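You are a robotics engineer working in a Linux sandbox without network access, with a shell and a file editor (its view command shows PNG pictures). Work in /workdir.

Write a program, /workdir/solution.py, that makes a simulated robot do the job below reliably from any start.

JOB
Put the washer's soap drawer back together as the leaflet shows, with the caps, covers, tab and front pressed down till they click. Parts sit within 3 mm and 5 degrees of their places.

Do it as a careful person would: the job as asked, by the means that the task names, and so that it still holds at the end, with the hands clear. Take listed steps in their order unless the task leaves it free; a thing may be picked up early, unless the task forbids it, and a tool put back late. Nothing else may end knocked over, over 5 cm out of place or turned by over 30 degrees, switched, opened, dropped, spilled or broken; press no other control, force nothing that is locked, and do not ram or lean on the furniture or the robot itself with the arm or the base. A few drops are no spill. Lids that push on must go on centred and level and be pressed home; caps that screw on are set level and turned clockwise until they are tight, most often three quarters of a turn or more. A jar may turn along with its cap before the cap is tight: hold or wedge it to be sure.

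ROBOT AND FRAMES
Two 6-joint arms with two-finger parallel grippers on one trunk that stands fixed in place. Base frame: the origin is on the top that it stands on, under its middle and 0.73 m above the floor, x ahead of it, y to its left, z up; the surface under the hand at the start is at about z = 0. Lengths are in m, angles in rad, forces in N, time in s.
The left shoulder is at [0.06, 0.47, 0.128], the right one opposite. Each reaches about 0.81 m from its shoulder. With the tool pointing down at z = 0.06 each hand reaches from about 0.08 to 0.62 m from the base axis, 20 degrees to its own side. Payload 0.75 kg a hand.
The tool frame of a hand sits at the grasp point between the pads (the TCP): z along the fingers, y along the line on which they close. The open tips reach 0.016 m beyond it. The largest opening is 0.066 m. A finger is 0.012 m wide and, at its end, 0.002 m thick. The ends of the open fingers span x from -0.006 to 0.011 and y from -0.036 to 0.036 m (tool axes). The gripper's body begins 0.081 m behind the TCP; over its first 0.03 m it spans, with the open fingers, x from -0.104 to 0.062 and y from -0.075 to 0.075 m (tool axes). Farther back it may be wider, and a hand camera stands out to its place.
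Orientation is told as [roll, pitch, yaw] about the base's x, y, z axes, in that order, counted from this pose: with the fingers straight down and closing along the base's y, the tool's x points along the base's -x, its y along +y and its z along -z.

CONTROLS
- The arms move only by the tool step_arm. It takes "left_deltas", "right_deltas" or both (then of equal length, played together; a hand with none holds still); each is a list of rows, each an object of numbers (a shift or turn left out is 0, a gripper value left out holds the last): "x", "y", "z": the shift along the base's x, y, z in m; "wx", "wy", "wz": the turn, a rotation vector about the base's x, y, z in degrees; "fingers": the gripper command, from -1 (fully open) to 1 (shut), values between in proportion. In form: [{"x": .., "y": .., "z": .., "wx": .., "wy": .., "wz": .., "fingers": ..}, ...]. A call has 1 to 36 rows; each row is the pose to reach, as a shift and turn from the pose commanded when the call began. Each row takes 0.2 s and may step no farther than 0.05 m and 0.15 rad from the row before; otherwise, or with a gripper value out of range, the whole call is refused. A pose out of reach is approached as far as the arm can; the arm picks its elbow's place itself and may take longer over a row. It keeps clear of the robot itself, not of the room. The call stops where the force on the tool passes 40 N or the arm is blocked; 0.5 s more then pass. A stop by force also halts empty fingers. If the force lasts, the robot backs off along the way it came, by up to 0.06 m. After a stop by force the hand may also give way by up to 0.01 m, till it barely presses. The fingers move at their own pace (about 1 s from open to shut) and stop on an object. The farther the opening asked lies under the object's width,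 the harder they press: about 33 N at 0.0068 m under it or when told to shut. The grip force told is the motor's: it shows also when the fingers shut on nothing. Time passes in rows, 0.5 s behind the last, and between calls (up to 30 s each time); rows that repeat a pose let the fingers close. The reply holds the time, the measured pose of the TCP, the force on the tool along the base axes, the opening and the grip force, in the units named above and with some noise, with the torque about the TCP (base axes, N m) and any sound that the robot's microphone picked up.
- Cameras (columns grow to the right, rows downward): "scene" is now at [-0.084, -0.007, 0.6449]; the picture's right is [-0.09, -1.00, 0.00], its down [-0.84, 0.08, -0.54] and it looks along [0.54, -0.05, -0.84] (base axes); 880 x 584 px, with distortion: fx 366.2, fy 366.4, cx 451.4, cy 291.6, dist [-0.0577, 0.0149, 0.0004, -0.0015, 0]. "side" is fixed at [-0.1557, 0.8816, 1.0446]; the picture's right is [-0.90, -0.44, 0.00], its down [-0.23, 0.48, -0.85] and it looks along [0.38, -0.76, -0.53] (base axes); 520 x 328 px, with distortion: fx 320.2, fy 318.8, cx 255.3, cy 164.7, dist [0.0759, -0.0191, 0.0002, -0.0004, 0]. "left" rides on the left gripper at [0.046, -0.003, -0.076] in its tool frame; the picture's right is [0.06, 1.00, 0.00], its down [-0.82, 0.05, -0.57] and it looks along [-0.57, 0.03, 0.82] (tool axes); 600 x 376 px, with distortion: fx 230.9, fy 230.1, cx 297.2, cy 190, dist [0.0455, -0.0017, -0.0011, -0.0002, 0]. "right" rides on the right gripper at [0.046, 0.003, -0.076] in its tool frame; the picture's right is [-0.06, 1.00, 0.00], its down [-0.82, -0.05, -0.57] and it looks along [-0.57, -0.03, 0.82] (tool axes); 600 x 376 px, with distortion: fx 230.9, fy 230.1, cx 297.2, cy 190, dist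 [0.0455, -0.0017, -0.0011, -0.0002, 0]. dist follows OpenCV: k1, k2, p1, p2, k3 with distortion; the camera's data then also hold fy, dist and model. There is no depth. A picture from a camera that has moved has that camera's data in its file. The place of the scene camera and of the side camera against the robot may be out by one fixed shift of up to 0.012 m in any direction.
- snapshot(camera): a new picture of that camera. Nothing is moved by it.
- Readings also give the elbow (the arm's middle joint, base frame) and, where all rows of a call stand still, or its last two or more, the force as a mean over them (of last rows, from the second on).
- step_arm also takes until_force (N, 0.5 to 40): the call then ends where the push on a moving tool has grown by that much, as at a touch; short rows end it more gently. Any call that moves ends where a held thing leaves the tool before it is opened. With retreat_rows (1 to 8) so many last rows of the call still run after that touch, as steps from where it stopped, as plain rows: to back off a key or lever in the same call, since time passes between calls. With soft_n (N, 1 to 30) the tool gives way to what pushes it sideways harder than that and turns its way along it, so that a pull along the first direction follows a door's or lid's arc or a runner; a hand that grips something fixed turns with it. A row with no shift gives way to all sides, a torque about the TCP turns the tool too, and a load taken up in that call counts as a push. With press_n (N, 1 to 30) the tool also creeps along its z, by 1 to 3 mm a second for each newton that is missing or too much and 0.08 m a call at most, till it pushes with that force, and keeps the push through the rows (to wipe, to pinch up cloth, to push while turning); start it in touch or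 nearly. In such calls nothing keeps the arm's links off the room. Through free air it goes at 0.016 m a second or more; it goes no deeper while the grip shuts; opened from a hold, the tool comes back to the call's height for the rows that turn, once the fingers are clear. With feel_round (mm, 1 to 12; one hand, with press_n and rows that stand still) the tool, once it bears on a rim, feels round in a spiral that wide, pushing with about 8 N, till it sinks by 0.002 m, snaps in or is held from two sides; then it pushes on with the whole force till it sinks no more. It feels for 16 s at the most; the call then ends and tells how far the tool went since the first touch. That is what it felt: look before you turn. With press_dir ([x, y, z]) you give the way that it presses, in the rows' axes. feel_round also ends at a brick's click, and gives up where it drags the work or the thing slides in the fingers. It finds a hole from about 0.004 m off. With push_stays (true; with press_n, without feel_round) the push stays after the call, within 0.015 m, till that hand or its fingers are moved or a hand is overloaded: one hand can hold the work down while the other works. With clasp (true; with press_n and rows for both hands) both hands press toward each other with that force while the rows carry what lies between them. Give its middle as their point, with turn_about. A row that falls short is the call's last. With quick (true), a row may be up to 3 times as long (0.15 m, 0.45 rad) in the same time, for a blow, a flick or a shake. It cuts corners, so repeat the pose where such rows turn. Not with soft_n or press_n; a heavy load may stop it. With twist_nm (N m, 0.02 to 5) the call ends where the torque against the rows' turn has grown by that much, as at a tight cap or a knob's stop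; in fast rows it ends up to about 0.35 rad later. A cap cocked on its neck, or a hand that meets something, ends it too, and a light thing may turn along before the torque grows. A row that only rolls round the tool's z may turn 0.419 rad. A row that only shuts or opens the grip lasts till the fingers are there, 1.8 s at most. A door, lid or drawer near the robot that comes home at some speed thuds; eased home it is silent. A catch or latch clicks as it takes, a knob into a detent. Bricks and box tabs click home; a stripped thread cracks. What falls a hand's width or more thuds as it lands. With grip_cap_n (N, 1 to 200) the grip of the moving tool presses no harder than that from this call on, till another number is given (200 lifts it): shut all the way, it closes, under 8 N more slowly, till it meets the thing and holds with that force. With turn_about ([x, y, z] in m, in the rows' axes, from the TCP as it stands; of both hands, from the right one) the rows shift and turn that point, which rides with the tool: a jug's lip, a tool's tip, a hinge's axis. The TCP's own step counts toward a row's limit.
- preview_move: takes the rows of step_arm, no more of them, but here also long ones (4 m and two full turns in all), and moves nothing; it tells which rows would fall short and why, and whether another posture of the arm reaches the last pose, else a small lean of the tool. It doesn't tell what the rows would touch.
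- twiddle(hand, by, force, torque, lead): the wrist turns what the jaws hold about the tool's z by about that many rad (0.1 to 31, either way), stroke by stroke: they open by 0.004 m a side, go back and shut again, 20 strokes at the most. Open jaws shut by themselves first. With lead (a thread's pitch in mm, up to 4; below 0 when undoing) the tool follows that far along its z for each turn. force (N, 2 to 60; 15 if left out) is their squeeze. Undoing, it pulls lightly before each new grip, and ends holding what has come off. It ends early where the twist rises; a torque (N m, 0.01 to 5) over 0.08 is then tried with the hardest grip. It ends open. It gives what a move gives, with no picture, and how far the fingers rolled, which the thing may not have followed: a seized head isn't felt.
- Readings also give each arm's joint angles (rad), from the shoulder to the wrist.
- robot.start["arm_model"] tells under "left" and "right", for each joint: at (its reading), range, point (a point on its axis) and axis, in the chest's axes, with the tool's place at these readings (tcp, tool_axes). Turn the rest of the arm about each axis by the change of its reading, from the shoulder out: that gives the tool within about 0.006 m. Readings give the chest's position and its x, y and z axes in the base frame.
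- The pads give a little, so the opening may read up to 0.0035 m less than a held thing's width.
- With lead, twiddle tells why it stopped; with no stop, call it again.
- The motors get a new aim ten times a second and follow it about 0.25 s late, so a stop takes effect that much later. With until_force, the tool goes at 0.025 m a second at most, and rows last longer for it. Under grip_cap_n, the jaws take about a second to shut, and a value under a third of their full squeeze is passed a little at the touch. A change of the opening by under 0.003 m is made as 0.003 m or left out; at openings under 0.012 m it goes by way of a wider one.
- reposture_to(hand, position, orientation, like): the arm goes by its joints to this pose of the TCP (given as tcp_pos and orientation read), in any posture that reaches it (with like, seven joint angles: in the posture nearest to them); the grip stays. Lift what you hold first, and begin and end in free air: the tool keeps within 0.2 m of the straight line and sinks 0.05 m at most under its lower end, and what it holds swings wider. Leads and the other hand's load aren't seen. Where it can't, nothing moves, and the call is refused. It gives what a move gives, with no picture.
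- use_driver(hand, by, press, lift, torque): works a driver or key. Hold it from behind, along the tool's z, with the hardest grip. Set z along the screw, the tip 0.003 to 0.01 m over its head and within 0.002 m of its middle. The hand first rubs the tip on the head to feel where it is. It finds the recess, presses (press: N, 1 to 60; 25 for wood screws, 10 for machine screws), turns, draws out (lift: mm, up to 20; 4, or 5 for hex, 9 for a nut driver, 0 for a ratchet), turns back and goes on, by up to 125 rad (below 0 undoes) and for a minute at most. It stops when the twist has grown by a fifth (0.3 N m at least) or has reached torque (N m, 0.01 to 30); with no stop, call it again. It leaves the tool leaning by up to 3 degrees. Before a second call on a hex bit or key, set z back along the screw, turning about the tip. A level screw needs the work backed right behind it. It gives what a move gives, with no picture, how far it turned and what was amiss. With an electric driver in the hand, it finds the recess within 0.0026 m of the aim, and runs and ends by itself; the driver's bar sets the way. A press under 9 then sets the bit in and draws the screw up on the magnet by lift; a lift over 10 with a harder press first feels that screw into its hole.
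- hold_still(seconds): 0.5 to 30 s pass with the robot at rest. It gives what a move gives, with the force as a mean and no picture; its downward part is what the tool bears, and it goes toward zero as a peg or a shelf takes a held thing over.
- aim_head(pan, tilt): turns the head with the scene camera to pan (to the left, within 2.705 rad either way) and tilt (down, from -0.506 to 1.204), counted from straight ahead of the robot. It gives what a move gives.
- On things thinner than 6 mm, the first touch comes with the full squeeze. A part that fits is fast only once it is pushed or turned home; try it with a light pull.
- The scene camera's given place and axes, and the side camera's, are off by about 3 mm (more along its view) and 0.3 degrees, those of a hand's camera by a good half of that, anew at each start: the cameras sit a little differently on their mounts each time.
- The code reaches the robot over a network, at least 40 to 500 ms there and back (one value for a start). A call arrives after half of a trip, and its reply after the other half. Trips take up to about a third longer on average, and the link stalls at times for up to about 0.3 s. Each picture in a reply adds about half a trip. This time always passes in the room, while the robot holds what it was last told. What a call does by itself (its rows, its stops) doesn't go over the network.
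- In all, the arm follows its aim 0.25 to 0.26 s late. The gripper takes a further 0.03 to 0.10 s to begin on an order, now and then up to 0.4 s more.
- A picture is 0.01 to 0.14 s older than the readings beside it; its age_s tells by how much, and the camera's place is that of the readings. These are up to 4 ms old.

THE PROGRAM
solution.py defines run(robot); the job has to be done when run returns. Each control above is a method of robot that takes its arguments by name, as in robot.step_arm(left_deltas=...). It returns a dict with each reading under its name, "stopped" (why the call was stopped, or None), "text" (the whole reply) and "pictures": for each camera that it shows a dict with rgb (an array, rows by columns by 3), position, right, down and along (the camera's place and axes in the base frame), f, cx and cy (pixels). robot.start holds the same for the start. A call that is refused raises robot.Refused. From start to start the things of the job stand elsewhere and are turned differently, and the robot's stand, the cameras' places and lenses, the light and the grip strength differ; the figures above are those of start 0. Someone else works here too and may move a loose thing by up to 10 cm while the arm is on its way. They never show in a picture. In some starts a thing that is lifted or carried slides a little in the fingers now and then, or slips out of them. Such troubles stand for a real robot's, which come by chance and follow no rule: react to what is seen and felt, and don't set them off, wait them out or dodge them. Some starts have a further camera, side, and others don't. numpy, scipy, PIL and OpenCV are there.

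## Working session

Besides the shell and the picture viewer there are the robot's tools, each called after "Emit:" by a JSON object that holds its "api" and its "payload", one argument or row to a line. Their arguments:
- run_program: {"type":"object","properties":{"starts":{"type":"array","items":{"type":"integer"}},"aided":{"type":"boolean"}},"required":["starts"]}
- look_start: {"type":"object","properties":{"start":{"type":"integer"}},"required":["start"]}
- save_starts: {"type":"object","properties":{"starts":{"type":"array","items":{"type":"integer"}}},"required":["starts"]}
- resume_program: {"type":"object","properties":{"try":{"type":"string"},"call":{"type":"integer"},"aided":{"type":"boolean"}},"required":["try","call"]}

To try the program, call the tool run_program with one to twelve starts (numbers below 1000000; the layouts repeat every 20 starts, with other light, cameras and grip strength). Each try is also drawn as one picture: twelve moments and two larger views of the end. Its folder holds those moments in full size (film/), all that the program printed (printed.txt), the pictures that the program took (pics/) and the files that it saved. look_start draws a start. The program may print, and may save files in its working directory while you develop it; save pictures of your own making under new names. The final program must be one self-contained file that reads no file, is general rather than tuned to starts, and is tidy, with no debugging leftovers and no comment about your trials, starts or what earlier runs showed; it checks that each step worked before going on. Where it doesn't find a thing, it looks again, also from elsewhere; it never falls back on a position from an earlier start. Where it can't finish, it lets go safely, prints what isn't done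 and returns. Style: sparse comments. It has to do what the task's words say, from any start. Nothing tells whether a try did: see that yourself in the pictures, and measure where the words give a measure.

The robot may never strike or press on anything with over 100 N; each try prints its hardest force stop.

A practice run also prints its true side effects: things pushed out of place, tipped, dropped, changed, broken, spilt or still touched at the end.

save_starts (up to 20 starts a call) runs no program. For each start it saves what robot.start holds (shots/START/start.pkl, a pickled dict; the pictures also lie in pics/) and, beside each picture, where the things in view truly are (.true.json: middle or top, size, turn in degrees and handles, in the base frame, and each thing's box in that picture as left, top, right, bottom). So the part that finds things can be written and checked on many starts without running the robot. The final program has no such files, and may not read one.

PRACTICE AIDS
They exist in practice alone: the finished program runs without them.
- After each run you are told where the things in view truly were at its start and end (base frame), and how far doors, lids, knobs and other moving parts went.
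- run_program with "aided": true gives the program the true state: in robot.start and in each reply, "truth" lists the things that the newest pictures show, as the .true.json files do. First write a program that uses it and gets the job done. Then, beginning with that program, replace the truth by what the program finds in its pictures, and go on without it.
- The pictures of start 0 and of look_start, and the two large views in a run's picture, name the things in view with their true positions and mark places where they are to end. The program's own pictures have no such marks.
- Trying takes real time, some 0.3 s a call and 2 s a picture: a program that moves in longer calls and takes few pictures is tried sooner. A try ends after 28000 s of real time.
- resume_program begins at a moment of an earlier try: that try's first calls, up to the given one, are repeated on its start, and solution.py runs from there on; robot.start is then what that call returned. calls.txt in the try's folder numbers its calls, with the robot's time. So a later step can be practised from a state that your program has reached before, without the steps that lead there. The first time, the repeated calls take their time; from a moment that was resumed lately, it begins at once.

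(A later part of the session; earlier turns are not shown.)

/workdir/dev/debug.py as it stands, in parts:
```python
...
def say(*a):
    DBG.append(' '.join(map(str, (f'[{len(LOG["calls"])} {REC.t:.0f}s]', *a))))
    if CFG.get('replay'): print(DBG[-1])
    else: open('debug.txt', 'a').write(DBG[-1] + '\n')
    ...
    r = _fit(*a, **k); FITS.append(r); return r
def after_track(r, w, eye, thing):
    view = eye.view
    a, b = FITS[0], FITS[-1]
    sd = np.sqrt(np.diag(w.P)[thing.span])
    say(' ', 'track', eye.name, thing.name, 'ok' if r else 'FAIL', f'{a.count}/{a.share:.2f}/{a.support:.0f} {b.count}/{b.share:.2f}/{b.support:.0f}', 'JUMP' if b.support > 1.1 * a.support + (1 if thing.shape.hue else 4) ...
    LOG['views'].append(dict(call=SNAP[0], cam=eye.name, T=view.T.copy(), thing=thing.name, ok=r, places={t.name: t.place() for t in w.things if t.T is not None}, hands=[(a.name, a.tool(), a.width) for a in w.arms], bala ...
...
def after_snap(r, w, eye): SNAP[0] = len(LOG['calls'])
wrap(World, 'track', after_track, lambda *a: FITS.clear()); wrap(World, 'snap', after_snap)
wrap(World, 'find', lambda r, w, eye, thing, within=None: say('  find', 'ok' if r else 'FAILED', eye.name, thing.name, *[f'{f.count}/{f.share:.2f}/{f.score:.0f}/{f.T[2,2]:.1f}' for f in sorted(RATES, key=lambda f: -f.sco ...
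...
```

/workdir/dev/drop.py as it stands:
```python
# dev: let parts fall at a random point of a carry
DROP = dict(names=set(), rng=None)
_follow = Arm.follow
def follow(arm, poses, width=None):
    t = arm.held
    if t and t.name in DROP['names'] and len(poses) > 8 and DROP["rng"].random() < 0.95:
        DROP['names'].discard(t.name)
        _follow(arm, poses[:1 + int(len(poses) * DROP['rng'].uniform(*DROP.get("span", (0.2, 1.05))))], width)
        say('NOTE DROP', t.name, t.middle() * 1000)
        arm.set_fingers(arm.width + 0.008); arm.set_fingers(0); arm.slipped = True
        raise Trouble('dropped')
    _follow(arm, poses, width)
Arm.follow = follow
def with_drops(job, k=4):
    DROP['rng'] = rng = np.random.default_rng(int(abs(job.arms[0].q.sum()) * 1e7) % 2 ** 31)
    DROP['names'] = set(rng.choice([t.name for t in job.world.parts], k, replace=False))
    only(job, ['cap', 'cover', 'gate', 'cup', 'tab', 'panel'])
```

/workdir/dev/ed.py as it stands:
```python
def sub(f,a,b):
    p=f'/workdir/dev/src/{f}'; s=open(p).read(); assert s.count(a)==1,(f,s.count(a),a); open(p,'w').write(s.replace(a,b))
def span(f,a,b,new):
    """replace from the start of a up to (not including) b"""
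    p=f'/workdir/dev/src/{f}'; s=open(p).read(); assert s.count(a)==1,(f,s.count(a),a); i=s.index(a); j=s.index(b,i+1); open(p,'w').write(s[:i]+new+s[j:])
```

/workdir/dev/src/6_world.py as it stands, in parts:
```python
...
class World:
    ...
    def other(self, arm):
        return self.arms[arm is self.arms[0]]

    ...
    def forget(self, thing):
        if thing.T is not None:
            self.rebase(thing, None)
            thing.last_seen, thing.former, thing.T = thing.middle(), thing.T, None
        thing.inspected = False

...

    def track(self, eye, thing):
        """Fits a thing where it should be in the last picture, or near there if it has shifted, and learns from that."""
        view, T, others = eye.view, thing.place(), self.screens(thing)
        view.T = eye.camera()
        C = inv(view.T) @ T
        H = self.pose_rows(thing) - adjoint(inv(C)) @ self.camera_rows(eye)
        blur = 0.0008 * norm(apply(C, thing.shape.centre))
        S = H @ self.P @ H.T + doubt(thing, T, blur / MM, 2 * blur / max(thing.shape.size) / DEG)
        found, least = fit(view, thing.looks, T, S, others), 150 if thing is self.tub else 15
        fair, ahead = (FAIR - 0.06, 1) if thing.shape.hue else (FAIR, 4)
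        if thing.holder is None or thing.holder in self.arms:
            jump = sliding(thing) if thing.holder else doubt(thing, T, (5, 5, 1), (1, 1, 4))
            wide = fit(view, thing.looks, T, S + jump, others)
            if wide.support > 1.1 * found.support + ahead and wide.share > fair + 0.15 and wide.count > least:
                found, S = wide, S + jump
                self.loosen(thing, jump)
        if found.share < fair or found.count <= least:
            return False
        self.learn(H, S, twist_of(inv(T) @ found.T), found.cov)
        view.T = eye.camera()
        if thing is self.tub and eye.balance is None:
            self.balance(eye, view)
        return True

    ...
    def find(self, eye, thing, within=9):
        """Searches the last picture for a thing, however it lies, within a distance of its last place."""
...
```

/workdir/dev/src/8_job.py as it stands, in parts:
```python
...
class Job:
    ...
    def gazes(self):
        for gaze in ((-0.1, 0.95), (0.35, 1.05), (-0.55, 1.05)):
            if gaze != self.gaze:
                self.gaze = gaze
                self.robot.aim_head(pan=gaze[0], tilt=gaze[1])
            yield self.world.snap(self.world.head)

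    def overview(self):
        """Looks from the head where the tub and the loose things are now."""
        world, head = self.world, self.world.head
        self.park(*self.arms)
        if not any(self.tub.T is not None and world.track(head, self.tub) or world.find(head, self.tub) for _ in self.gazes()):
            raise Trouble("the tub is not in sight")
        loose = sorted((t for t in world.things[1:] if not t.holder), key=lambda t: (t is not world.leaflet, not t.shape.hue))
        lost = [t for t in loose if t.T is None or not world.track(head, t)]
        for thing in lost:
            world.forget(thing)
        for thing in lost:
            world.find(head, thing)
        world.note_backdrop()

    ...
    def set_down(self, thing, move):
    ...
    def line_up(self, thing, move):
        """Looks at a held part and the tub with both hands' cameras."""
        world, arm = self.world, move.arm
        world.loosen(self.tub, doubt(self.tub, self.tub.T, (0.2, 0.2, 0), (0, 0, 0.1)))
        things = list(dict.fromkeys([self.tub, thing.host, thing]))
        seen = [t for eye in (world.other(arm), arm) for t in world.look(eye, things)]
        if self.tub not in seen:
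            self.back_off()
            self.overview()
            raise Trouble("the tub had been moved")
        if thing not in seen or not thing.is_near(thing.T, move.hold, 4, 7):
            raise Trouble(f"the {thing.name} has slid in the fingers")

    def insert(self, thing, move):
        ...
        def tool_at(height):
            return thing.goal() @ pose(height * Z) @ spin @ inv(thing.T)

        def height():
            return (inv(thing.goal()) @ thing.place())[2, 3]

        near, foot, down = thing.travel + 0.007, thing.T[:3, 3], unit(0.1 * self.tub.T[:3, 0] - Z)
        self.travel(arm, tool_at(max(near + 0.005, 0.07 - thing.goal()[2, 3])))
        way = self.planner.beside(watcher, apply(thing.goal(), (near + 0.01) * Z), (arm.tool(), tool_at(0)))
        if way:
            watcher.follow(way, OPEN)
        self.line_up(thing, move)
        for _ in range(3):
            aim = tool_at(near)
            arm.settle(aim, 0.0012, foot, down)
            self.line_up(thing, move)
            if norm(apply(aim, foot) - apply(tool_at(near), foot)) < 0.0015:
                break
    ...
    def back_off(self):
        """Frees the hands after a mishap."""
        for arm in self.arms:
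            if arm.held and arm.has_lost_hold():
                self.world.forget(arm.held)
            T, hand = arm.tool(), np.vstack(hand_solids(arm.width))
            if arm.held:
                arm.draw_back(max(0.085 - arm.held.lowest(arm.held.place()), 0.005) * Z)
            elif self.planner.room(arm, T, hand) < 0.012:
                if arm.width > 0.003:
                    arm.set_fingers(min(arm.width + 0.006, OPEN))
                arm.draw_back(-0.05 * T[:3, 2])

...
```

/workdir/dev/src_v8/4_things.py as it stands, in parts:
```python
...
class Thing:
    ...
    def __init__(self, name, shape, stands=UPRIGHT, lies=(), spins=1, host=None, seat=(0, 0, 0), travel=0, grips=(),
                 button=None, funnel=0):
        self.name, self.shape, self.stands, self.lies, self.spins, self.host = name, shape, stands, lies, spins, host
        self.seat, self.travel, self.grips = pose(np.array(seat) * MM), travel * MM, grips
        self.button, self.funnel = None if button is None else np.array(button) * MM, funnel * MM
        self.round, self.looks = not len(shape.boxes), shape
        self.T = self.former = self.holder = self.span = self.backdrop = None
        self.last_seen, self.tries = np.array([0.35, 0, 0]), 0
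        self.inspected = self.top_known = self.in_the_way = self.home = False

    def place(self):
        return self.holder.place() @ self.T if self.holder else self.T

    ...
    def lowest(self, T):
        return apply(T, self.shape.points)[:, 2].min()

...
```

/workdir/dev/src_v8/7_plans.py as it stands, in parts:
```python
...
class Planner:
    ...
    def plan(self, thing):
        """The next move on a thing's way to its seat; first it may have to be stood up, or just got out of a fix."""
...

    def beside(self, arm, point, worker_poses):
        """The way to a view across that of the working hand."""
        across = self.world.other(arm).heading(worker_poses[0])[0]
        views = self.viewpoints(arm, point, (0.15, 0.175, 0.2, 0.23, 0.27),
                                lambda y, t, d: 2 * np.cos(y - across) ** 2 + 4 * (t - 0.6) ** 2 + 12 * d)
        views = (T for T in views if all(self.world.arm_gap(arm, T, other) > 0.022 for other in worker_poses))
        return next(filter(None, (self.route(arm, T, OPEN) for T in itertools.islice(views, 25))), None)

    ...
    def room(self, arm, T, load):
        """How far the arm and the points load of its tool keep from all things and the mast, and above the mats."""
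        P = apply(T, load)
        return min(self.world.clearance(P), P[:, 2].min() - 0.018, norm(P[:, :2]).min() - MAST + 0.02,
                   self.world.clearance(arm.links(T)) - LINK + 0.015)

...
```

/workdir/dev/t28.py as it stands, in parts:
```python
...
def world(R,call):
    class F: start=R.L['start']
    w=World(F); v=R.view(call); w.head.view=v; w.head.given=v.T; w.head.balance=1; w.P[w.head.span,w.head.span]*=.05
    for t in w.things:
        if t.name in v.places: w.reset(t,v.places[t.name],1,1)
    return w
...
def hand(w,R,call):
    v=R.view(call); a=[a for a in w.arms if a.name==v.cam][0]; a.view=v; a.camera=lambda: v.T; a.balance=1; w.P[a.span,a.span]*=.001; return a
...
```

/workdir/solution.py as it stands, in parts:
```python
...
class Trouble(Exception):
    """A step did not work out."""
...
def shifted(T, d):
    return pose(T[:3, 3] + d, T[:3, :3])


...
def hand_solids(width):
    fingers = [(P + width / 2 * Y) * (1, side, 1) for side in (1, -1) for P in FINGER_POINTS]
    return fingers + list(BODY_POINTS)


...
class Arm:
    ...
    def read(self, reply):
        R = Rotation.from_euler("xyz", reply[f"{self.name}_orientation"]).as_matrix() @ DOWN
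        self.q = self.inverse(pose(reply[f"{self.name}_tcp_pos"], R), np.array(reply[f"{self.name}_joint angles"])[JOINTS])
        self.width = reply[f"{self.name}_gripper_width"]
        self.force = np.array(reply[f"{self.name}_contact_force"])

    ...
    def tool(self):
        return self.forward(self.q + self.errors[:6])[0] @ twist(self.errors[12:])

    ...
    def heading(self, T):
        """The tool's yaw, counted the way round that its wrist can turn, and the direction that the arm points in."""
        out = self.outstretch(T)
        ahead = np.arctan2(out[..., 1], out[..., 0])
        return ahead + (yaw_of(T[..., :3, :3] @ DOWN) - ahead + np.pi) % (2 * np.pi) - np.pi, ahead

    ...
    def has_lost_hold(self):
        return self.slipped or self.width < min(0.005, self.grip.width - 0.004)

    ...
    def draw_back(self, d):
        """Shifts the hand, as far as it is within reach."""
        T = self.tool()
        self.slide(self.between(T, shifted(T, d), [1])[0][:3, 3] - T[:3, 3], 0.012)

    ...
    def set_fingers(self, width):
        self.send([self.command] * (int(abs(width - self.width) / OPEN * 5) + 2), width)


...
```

```bash
cd /workdir && python3 - <<'E'
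exec(open('dev/ed.py').read())
sub('6_world.py','''    def track(self, eye, thing):
''','''    def track(self, eye, thing, lenient=False):
''')
sub('6_world.py','''        if found.share < fair or found.count <= least:
''','''        if thing is self.tub and not lenient:
            fair += 0.1  # half of its edges still fit when it has been pushed lengthwise
        if found.share < fair or found.count <= least:
''')
sub('8_job.py','''        if not any(self.tub.T is not None and world.track(head, self.tub) or world.find(head, self.tub) for _ in self.gazes()):
            raise Trouble("the tub is not in sight")
''','''        known = self.tub.T is not None
        seen = any(known and world.track(head, self.tub) or world.find(head, self.tub) for _ in self.gazes())
        if not seen and not any(known and world.track(head, self.tub, lenient=True) for _ in self.gazes()):
            raise Trouble("the tub is not in sight")
''')
span('8_job.py','''            if arm.held and arm.has_lost_hold():
                self.world.forget(arm.held)
''','''                if arm.width > 0.003:''','''            if arm.held and not arm.has_lost_hold():
                arm.draw_back(max(0.085 - arm.held.lowest(arm.held.place()), 0.005) * Z)
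                arm.set_fingers(0)
            if arm.held and arm.has_lost_hold():
                self.world.forget(arm.held)
            T = arm.tool()
            if not arm.held and self.planner.room(arm, T, np.vstack(hand_solids(arm.width))) < 0.012:
''')
sub('7_plans.py','''    def beside(self, arm, point, worker_poses):
        """The way to a view across that of the working hand."""
        across = self.world.other(arm).heading(worker_poses[0])[0]
''','''    def beside(self, arm, point, worker_poses, failures):
        """The way to a view across that of the working hand; another one after each failure."""
        across = self.world.other(arm).heading(worker_poses[0])[0] + (0, 0.6, -0.6)[failures % 3]
''')
sub('8_job.py','''(arm.tool(), tool_at(0)))
''','''(arm.tool(), tool_at(0)), thing.unseen)
''')
sub('8_job.py','''            raise Trouble(f"the {thing.name} has slid in the fingers")
''','''            thing.unseen += thing not in seen
            raise Trouble(f"the {thing.name} has slid in the fingers")
''')
sub('4_things.py','''        self.last_seen, self.tries = np.array([0.35, 0, 0]), 0
''','''        self.last_seen, self.tries, self.unseen = np.array([0.35, 0, 0]), 0, 0
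''')
E
sed -i 's/def after_track(r, w, eye, thing):/def after_track(r, w, eye, thing, lenient=False):/; s/lambda \*a: FITS.clear()/lambda *a, **k: FITS.clear()/' dev/debug.py
cat > dev/x37.py <<'E'
SHIFT = dict(name=None)
_insert = Job.insert
def insert(job, thing, move):
    if thing.name == SHIFT['name']:
        SHIFT['name'] = None; rng = DROP['rng']; a = rng.uniform(0, 2 * np.pi)
        d = rng.uniform(0.02, 0.05) * np.array([np.cos(a), np.sin(a), 0])
        say('NOTE SHIFT belief of tub', d * 1000); job.tub.T = shifted(job.tub.T, d)
        move = job.planner.plan(thing)
        if not move.seats: return job.set_down(thing, move)
    _insert(job, thing, move)
Job.insert = insert
def main(job):
    DROP['span'] = (0.03, 0.9)
    SHIFT['name'] = job.world.parts[int(abs(job.arms[1].q.sum()) * 1e7) % 10].name
    with_drops(job, 3)
E
sed -n '/def back_off/,/def carry/p' dev/src/8_job.py; dev/build.sh drop.py x37.py; cp solution.py dev/sol029.py; rm -rf dev/src_v9; cp -r dev/src dev/src_v9
```

```text
    def back_off(self):
        """Frees the hands after a mishap."""
        for arm in self.arms:
            if arm.held and not arm.has_lost_hold():
                arm.draw_back(max(0.085 - arm.held.lowest(arm.held.place()), 0.005) * Z)
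                arm.set_fingers(0)
            if arm.held and arm.has_lost_hold():
                self.world.forget(arm.held)
            T = arm.tool()
            if not arm.held and self.planner.room(arm, T, np.vstack(hand_solids(arm.width))) < 0.012:
                if arm.width > 0.003:
                    arm.set_fingers(min(arm.width + 0.006, OPEN))
                arm.draw_back(-0.05 * T[:3, 2])

    def carry(self, thing):
1968 ../solution.py
```

```bash
cd /workdir; ls dev dev/src; wc -l dev/src/* solution.py; cat dev/build.sh
```

```text
dev:
all.py
arm3.pkl
base0.py
base1.py
build.sh
cams004.pkl
cover_par.pkl
debug.py
drop.py
e1.py
e2.py
e3.py
e4.py
e5.py
ed.py
final_v8.py
greytrue.pkl
kin.py
lagdata.py
lib.py
m_cover.py
m_right.py
m_tub.py
mkresume.py
ov.py
replay.py
show.py
show2.py
sol016.py
sol017.py
sol018.py
sol020.py
sol021.py
sol028.py
sol029.py
src
src_v1
src_v2
src_v3
src_v4
src_v5
src_v7
src_v7a
src_v8
src_v9
stiff.py
sumry.py
t1.py
t10.py
t11.py
t2.py
t20.py
t21.py
t22.py
t23.py
t24.py
t25.py
t26.py
t27.py
t28.py
t3.py
t30.py
t31.py
t32.py
t33.py
t34.py
t35.py
t36.py
t37.py
t38.py
t39.py
t4.py
t40.py
t41.py
t42.py
t43.py
t44.py
t45.py
t46.py
t47.py
t48.py
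t49.py
t5.py
t50.py
t51.py
t52.py
t53.py
t54.py
t55.py
t6.py
t7.py
t8.py
t9.py
tools.py
tub_par.pkl
vis.py
x1.py
x2.py
x30.py
x31.py
x32.py
x33.py
x34.py
x35.py
x36.py
x37.py
x_resume.py

dev/src:
1_geometry.py
2_shapes.py
3_pictures.py
4_things.py
5_arms.py
6_world.py
7_plans.py
8_job.py
   108 dev/src/1_geometry.py
   146 dev/src/2_shapes.py
   284 dev/src/3_pictures.py
   114 dev/src/4_things.py
   313 dev/src/5_arms.py
   322 dev/src/6_world.py
   190 dev/src/7_plans.py
   363 dev/src/8_job.py
  1968 solution.py
  3808 total
#!/bin/bash
# build.sh [extra.py ...] : development build; build.sh final : the program alone
cd /workdir/dev
if [ "$1" = final ]; then cat src/[1-9]_*.py > ../solution.py; else cat src/[1-9]_*.py debug.py "$@" > ../solution.py; fi
python3 -m py_compile ../solution.py && wc -l ../solution.py
```

```bash
cd /workdir; cat dev/drop.py dev/x37.py; cmp solution.py dev/sol029.py && echo same
```

```text
# dev: let parts fall at a random point of a carry
DROP = dict(names=set(), rng=None)
_follow = Arm.follow
def follow(arm, poses, width=None):
    t = arm.held
    if t and t.name in DROP['names'] and len(poses) > 8 and DROP["rng"].random() < 0.95:
        DROP['names'].discard(t.name)
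        _follow(arm, poses[:1 + int(len(poses) * DROP['rng'].uniform(*DROP.get("span", (0.2, 1.05))))], width)
        say('NOTE DROP', t.name, t.middle() * 1000)
        arm.set_fingers(arm.width + 0.008); arm.set_fingers(0); arm.slipped = True
        raise Trouble('dropped')
    _follow(arm, poses, width)
Arm.follow = follow
def with_drops(job, k=4):
    DROP['rng'] = rng = np.random.default_rng(int(abs(job.arms[0].q.sum()) * 1e7) % 2 ** 31)
    DROP['names'] = set(rng.choice([t.name for t in job.world.parts], k, replace=False))
    only(job, ['cap', 'cover', 'gate', 'cup', 'tab', 'panel'])
SHIFT = dict(name=None)
_insert = Job.insert
def insert(job, thing, move):
    if thing.name == SHIFT['name']:
        SHIFT['name'] = None; rng = DROP['rng']; a = rng.uniform(0, 2 * np.pi)
        d = rng.uniform(0.02, 0.05) * np.array([np.cos(a), np.sin(a), 0])
        say('NOTE SHIFT belief of tub', d * 1000); job.tub.T = shifted(job.tub.T, d)
        move = job.planner.plan(thing)
        if not move.seats: return job.set_down(thing, move)
    _insert(job, thing, move)
Job.insert = insert
def main(job):
    DROP['span'] = (0.03, 0.9)
    SHIFT['name'] = job.world.parts[int(abs(job.arms[1].q.sum()) * 1e7) % 10].name
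    with_drops(job, 3)
same
```

```bash
cd /workdir; cat dev/src/1_geometry.py dev/src/2_shapes.py
```

```text
"""Puts a washer's soap drawer together in the order of its leaflet.

Every part is found and tracked by fitting its edges in the pictures. One filter joins these fits and learns
how far the arms' readings are out. While one hand sets a part in, the other hand's camera watches from the side.
"""
import copy
import itertools
import re

import cv2
import numpy as np
from scipy.linalg import block_diag
from scipy.spatial.transform import Rotation

MM, DEG = 0.001, np.pi / 180
X, Y, Z = np.eye(3)


class Trouble(Exception):
    """A step did not work out."""


class Blocked(Trouble):
    """A thing is out of sight, or there is no way to take it."""


# ---------------------------------------------------------------- poses

def pose(p=(0, 0, 0), R=np.eye(3)):
    T = np.eye(4)
    T[:3, :3], T[:3, 3] = R, p
    return T


def inv(T):
    return pose(-T[:3, :3].T @ T[:3, 3], T[:3, :3].T)


def skew(v):
    return np.array([[0, -v[2], v[1]], [v[2], 0, -v[0]], [-v[1], v[0], 0]])


def turn(v):
    angle = np.sqrt(np.dot(v, v)) + 1e-12
    K = skew(v) / angle
    return np.eye(3) + np.sin(angle) * K + (1 - np.cos(angle)) * K @ K


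def turn_of(R):
    return Rotation.from_matrix(R[:3, :3]).as_rotvec()


def twist(d):
    return pose(d[:3], turn(d[3:6]))


def twist_of(T):
    return np.r_[T[:3, 3], turn_of(T)]


def adjoint(T):
    R = T[:3, :3]
    return np.block([[R, skew(T[:3, 3]) @ R], [np.zeros((3, 3)), R]])


def apply(T, P):
    return np.asarray(P) @ T[:3, :3].T + T[:3, 3]


def norm(v):
    return np.linalg.norm(v, axis=-1)


def unit(v):
    return v / (norm(v)[..., None] + 1e-12)


def shifted(T, d):
    return pose(T[:3, 3] + d, T[:3, :3])


def backed(T, distance):
    return T @ pose(-distance * Z)


def yaw_of(T):
    return np.arctan2(T[..., 1, 0] - T[..., 0, 1], T[..., 0, 0] + T[..., 1, 1])


def angle_between(a, b):
    return np.arccos(np.clip(unit(a) @ unit(b), -1, 1))


def righting(a, b):
    """The least turn that takes direction a to direction b."""
    return turn(unit(np.cross(a, b)) * angle_between(a, b))


def variances(shift, angle):
    return np.diag(np.r_[np.ones(3) * shift * MM, np.ones(3) * angle * DEG] ** 2)


def spread(T, pivot, shift, angle):
    """Covariance, in the axes of pose T, of shifts (mm) along and turns (degrees) about the base's axes at pivot."""
    M = adjoint(inv(T) @ pose(pivot))
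    return M @ variances(shift, angle) @ M.T


# ---------------------------------------------------------------- shapes

class Shape:
    """Boxes (x0, x1, y0, y1, z0, z1, bevel), upright rods (x, y, radius, z0, z1, bevel) and holes, in mm.

    hue is (angle, half width, least saturation) for a coloured thing; a grey one has at most the saturation tint.
    Edges below floor or within a circle of corners are too unsharp to be used.
    """

    def __init__(self, boxes=(), rods=(), holes=(), step=2.5, hue=None, tint=0.3, pale=False, floor=-1, corners=()):
        self.boxes = np.array(boxes, float).reshape(-1, 7) * MM
        self.rods = np.array(rods, float).reshape(-1, 6) * MM
        self.hue, self.tint, self.pale, self.step, self.covered = hue, tint, pale, step * MM, False
        rows = [self.box_edges(b) for b in self.boxes]
        for x, y, r, z0, z1, bevel in self.rods:
            rows += [self.ring(x, y, r, z1, bevel, 1, 1), self.ring(x, y, r, z0, bevel, -1, 1)]
        E = np.vstack(rows)
        self.points = E[:, :3]
        self.centre = (self.points.min(0) + self.points.max(0)) / 2
        self.size = np.ptp(self.points, axis=0)
        aside = 0.3 * MM * (E[:, 3:6] - E[:, 6:9])
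        keep = (self.distance(E[:, :3] + aside) > 0) & (self.distance(E[:, :3] - aside) > 0) & (E[:, 2] > floor * MM)
        for x, y, r in corners:
            keep &= norm(E[:, :2] / MM - (x, y)) > r
        self.edges = np.vstack([E[keep]] + [self.ring(x * MM, 0, r * MM, z * MM, 0, 1, -1) for x, r, z in holes])
        self.is_hole = np.arange(len(self.edges)) >= keep.sum()

    def with_solid(self, other, at):
        """This shape, partly hidden by another one at a shift."""
        both = copy.copy(self)
        both.covered = True
        both.boxes = np.vstack([self.boxes, other.boxes + np.r_[np.repeat(at, 2), 0]])
        both.rods = np.vstack([self.rods, other.rods + np.r_[at[:2], 0, at[2], at[2], 0]])
        return both

    def box_edges(self, b):
        """Rows of point, the normals of its two faces, and bevel."""
        span, rows = b[:6].reshape(3, 2), []
        for (d, i, j), si, sj in itertools.product(((0, 2, 1), (1, 2, 0), (2, 0, 1)), (0, 1), (0, 1)):
            length = span[d, 1] - span[d, 0] - 2 * b[6]
            n = max(1, int(length / self.step))
            E = np.zeros((n, 10))
            E[:, d] = span[d, 0] + b[6] + (np.arange(n) + 0.5) / n * length
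            E[:, i], E[:, j] = span[i, si], span[j, sj]
            E[:, 3 + i], E[:, 6 + j], E[:, 9] = 2 * si - 1, 2 * sj - 1, b[6]
            rows.append(E)
        return np.vstack(rows)

    def ring(self, x, y, r, z, bevel, up, out):
        a = np.linspace(0, 2 * np.pi, max(16, int(2 * np.pi * r / self.step)), endpoint=False)
        E = np.zeros((len(a), 10))
        E[:, 0], E[:, 1], E[:, 2] = x + r * np.cos(a), y + r * np.sin(a), z
        E[:, 5], E[:, 6], E[:, 7], E[:, 9] = up, out * np.cos(a), out * np.sin(a), bevel
        return E

    def distance(self, P):
        """How far points are outside the shape; below zero inside."""
        b, c, P = self.boxes, self.rods, P[:, None]
        boxes = np.maximum(b[:, 0:6:2] - P, P - b[:, 1:6:2])
        rods = np.stack([norm(P[..., :2] - c[:, :2]) - c[:, 2], np.maximum(c[:, 3] - P[..., 2], P[..., 2] - c[:, 4])], 2)
        return np.hstack([norm(np.maximum(d, 0)) + np.minimum(d.max(2), 0) for d in (boxes, rods)]).min(1)

    def hides(self, eye, P, grow):
        """Which of the points P lie behind the shape, seen from eye."""
        d = P - eye
        d = np.where(abs(d) < 1e-9, 1e-9, d)
        g = grow - self.boxes[:, 6:] * 0.3 * (grow < 0)
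        t0, t1 = (self.boxes[:, 0:6:2] - g - eye) / d[:, None], (self.boxes[:, 1:6:2] + g - eye) / d[:, None]
        near, far = np.minimum(t0, t1).max(2), np.maximum(t0, t1).min(2)
        hit = ((near < far) & (near < 1) & (far > 0)).any(1)
        for x, y, r, z0, z1, bevel in self.rods:
            g = grow - bevel * 0.3 * (grow < 0)
            e = eye[:2] - (x, y)
            a, b = (d[:, :2] ** 2).sum(1), d[:, :2] @ e
            root = b * b - a * (e @ e - (r + g) ** 2)
            s = np.sqrt(np.maximum(root, 0))
            t0, t1 = (z0 - g - eye[2]) / d[:, 2], (z1 + g - eye[2]) / d[:, 2]
            near, far = np.maximum((-b - s) / a, np.minimum(t0, t1)), np.minimum((s - b) / a, np.maximum(t0, t1))
            hit |= (root > 0) & (near < far) & (near < 1) & (far > 0)
        return hit

    def contour(self, eye, thin=1):
        """The edge points seen from eye, their directions and outward normals, and which are outline or top."""
        E, hole = self.edges[::thin], self.is_hole[::thin]
        P, A, B, r = E[:, :3], E[:, 3:6], E[:, 6:9], E[:, 9:]
        D, V = np.cross(A, B), unit(eye - P)
        sees_a, sees_b = (A * V).sum(1) > 0, (B * V).sum(1) > 0
        outline = sees_a != sees_b
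        N = unit(np.cross(D, V))
        N *= np.sign((N * np.where(outline[:, None], A + B, B)).sum(1))[:, None]
        Q = P + r * (np.where(outline[:, None], N, (A + B) * np.sqrt(0.5)) - A - B)
        sharp = outline | sees_a & (r[:, 0] < 1.05 * MM)
        rows = [(Q, D, N, outline, sees_a & (A[:, 2] > 0.5), hole, sharp)]
        for (x, y, radius, z0, z1, bevel), side in itertools.product(self.rods, (-1, 1)):
            e = eye[:2] - (x, y)
            a = np.arctan2(e[1], e[0]) + side * np.arccos(radius / max(norm(e), radius))
            z = np.linspace(z0 + bevel, z1 - bevel, 14)[1:-1:thin]
            n, yes = np.tile([np.cos(a), np.sin(a), 0], (len(z), 1)), np.ones(len(z), bool)
            rows.append((n * radius + (x, y, 0) + np.outer(z, Z), n * 0 + Z, n, yes, ~yes, ~yes,
                         yes & (norm(e) > 1.5 * radius)))
        Q, D, N, outline, top, hole, ok = (np.concatenate(c) for c in zip(*rows))
        ok[ok] = ~self.hides(eye, Q[ok], -0.15 * MM)
        Q, D, N, outline, top, hole = (c[ok] for c in (Q, D, N, outline, top, hole))
        if self.hue:
            outline &= hole | ~self.hides(eye, 3 * (Q + 1.2 * MM * N) - 2 * eye, -0.15 * MM)
        return Q, D, N, outline, top


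def tube(x0, x1, y0, y1, z0, z1, wall, bevel=0.0):
    return [(x0, x0 + wall, y0, y1, z0, z1, bevel), (x1 - wall, x1, y0, y1, z0, z1, bevel),
            (x0, x1, y0, y0 + wall, z0, z1, bevel), (x0, x1, y1 - wall, y1, z0, z1, bevel)]


def tub_shape():
    boxes = tube(-104, 116, -92, 92, 0, 58, 2.8) + tube(53.8, 82.8, -11.5, 11.5, 0, 54.6, 3)
    boxes += [(-103, 115, -91, 91, 0, 4, 0), (-2.9, 0, -30, 30, 0, 57.8, 0), (27.1, 30, -91, -30, 0, 57.8, 0)]
    for side, slot in ((1, 58.15), (-1, 81.25)):
        boxes += [(-103, 115, *sorted((side * 28.75, side * 31.65)), 0, 57.9, 0)]
        boxes += tube(-116, -102.2, *sorted((side * 41.6, side * 68.6)), 0, 46.2, 2)
        for x, (y0, y1) in itertools.product((slot - 5.4, slot + 2.8), ((30, 36.6), (84.3, 91))):
            boxes += [(x, x + 2.6, *sorted((side * y0, side * y1)), 0, 52.8, 0.3)]
    boxes += [(-4.6, -1.8, y0, y1, 0, 30, 0.3) for y0, y1 in ((30, 36.6), (84.3, 91))]
    rods = [(x, y, 4.5, 0, 41, 1.5) for x, y in POSTS]
    return Shape(boxes, rods, pale=True, floor=12, corners=[(x, y, 6) for x in (-102, 116) for y in (-92, 92)])


def cover_shape(length, hue):
    x = length / 2
    boxes = [(-x, x, -29.5, 29.5, 8, 10, 0), (2 - x, x - 2, -27.5, 27.5, 0, 8.5, 0), (-3, 25, -6, 6, 6, 26, 2)]
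    return Shape(boxes, holes=[(25 - x, 15, 10)], hue=hue)


def cup_shape():
    boxes = tube(-47.5, 47.5, -28, 28, 0, 44, 2.6, 0.8) + [(35.5, 47.5, -13, 13, 30, 74, 2), (-46, 46, -27, 27, 0, 2, 0)]
    return Shape(boxes, [(-12.1, 0, 4, 0, 34, 0.8)], floor=4, corners=[(x, y, 6) for x in (-47, 47) for y in (-28, 28)])


def panel_shape():
    boxes = [(-12.1, 3.9, -100, 100, 0, 82, 3), (-12.5, -11, -60, 60, 11, 34, 0)]
    boxes += [box for y in (-65, 45) for box in ((3, 12.8, y, y + 20, 52, 58, 0.3), (8.8, 12.8, y, y + 20, 14, 57, 0.3))]
    return Shape(boxes, step=3, tint=0.55)


POSTS = ((-29.6, 0), (0.45, -60.4))
```

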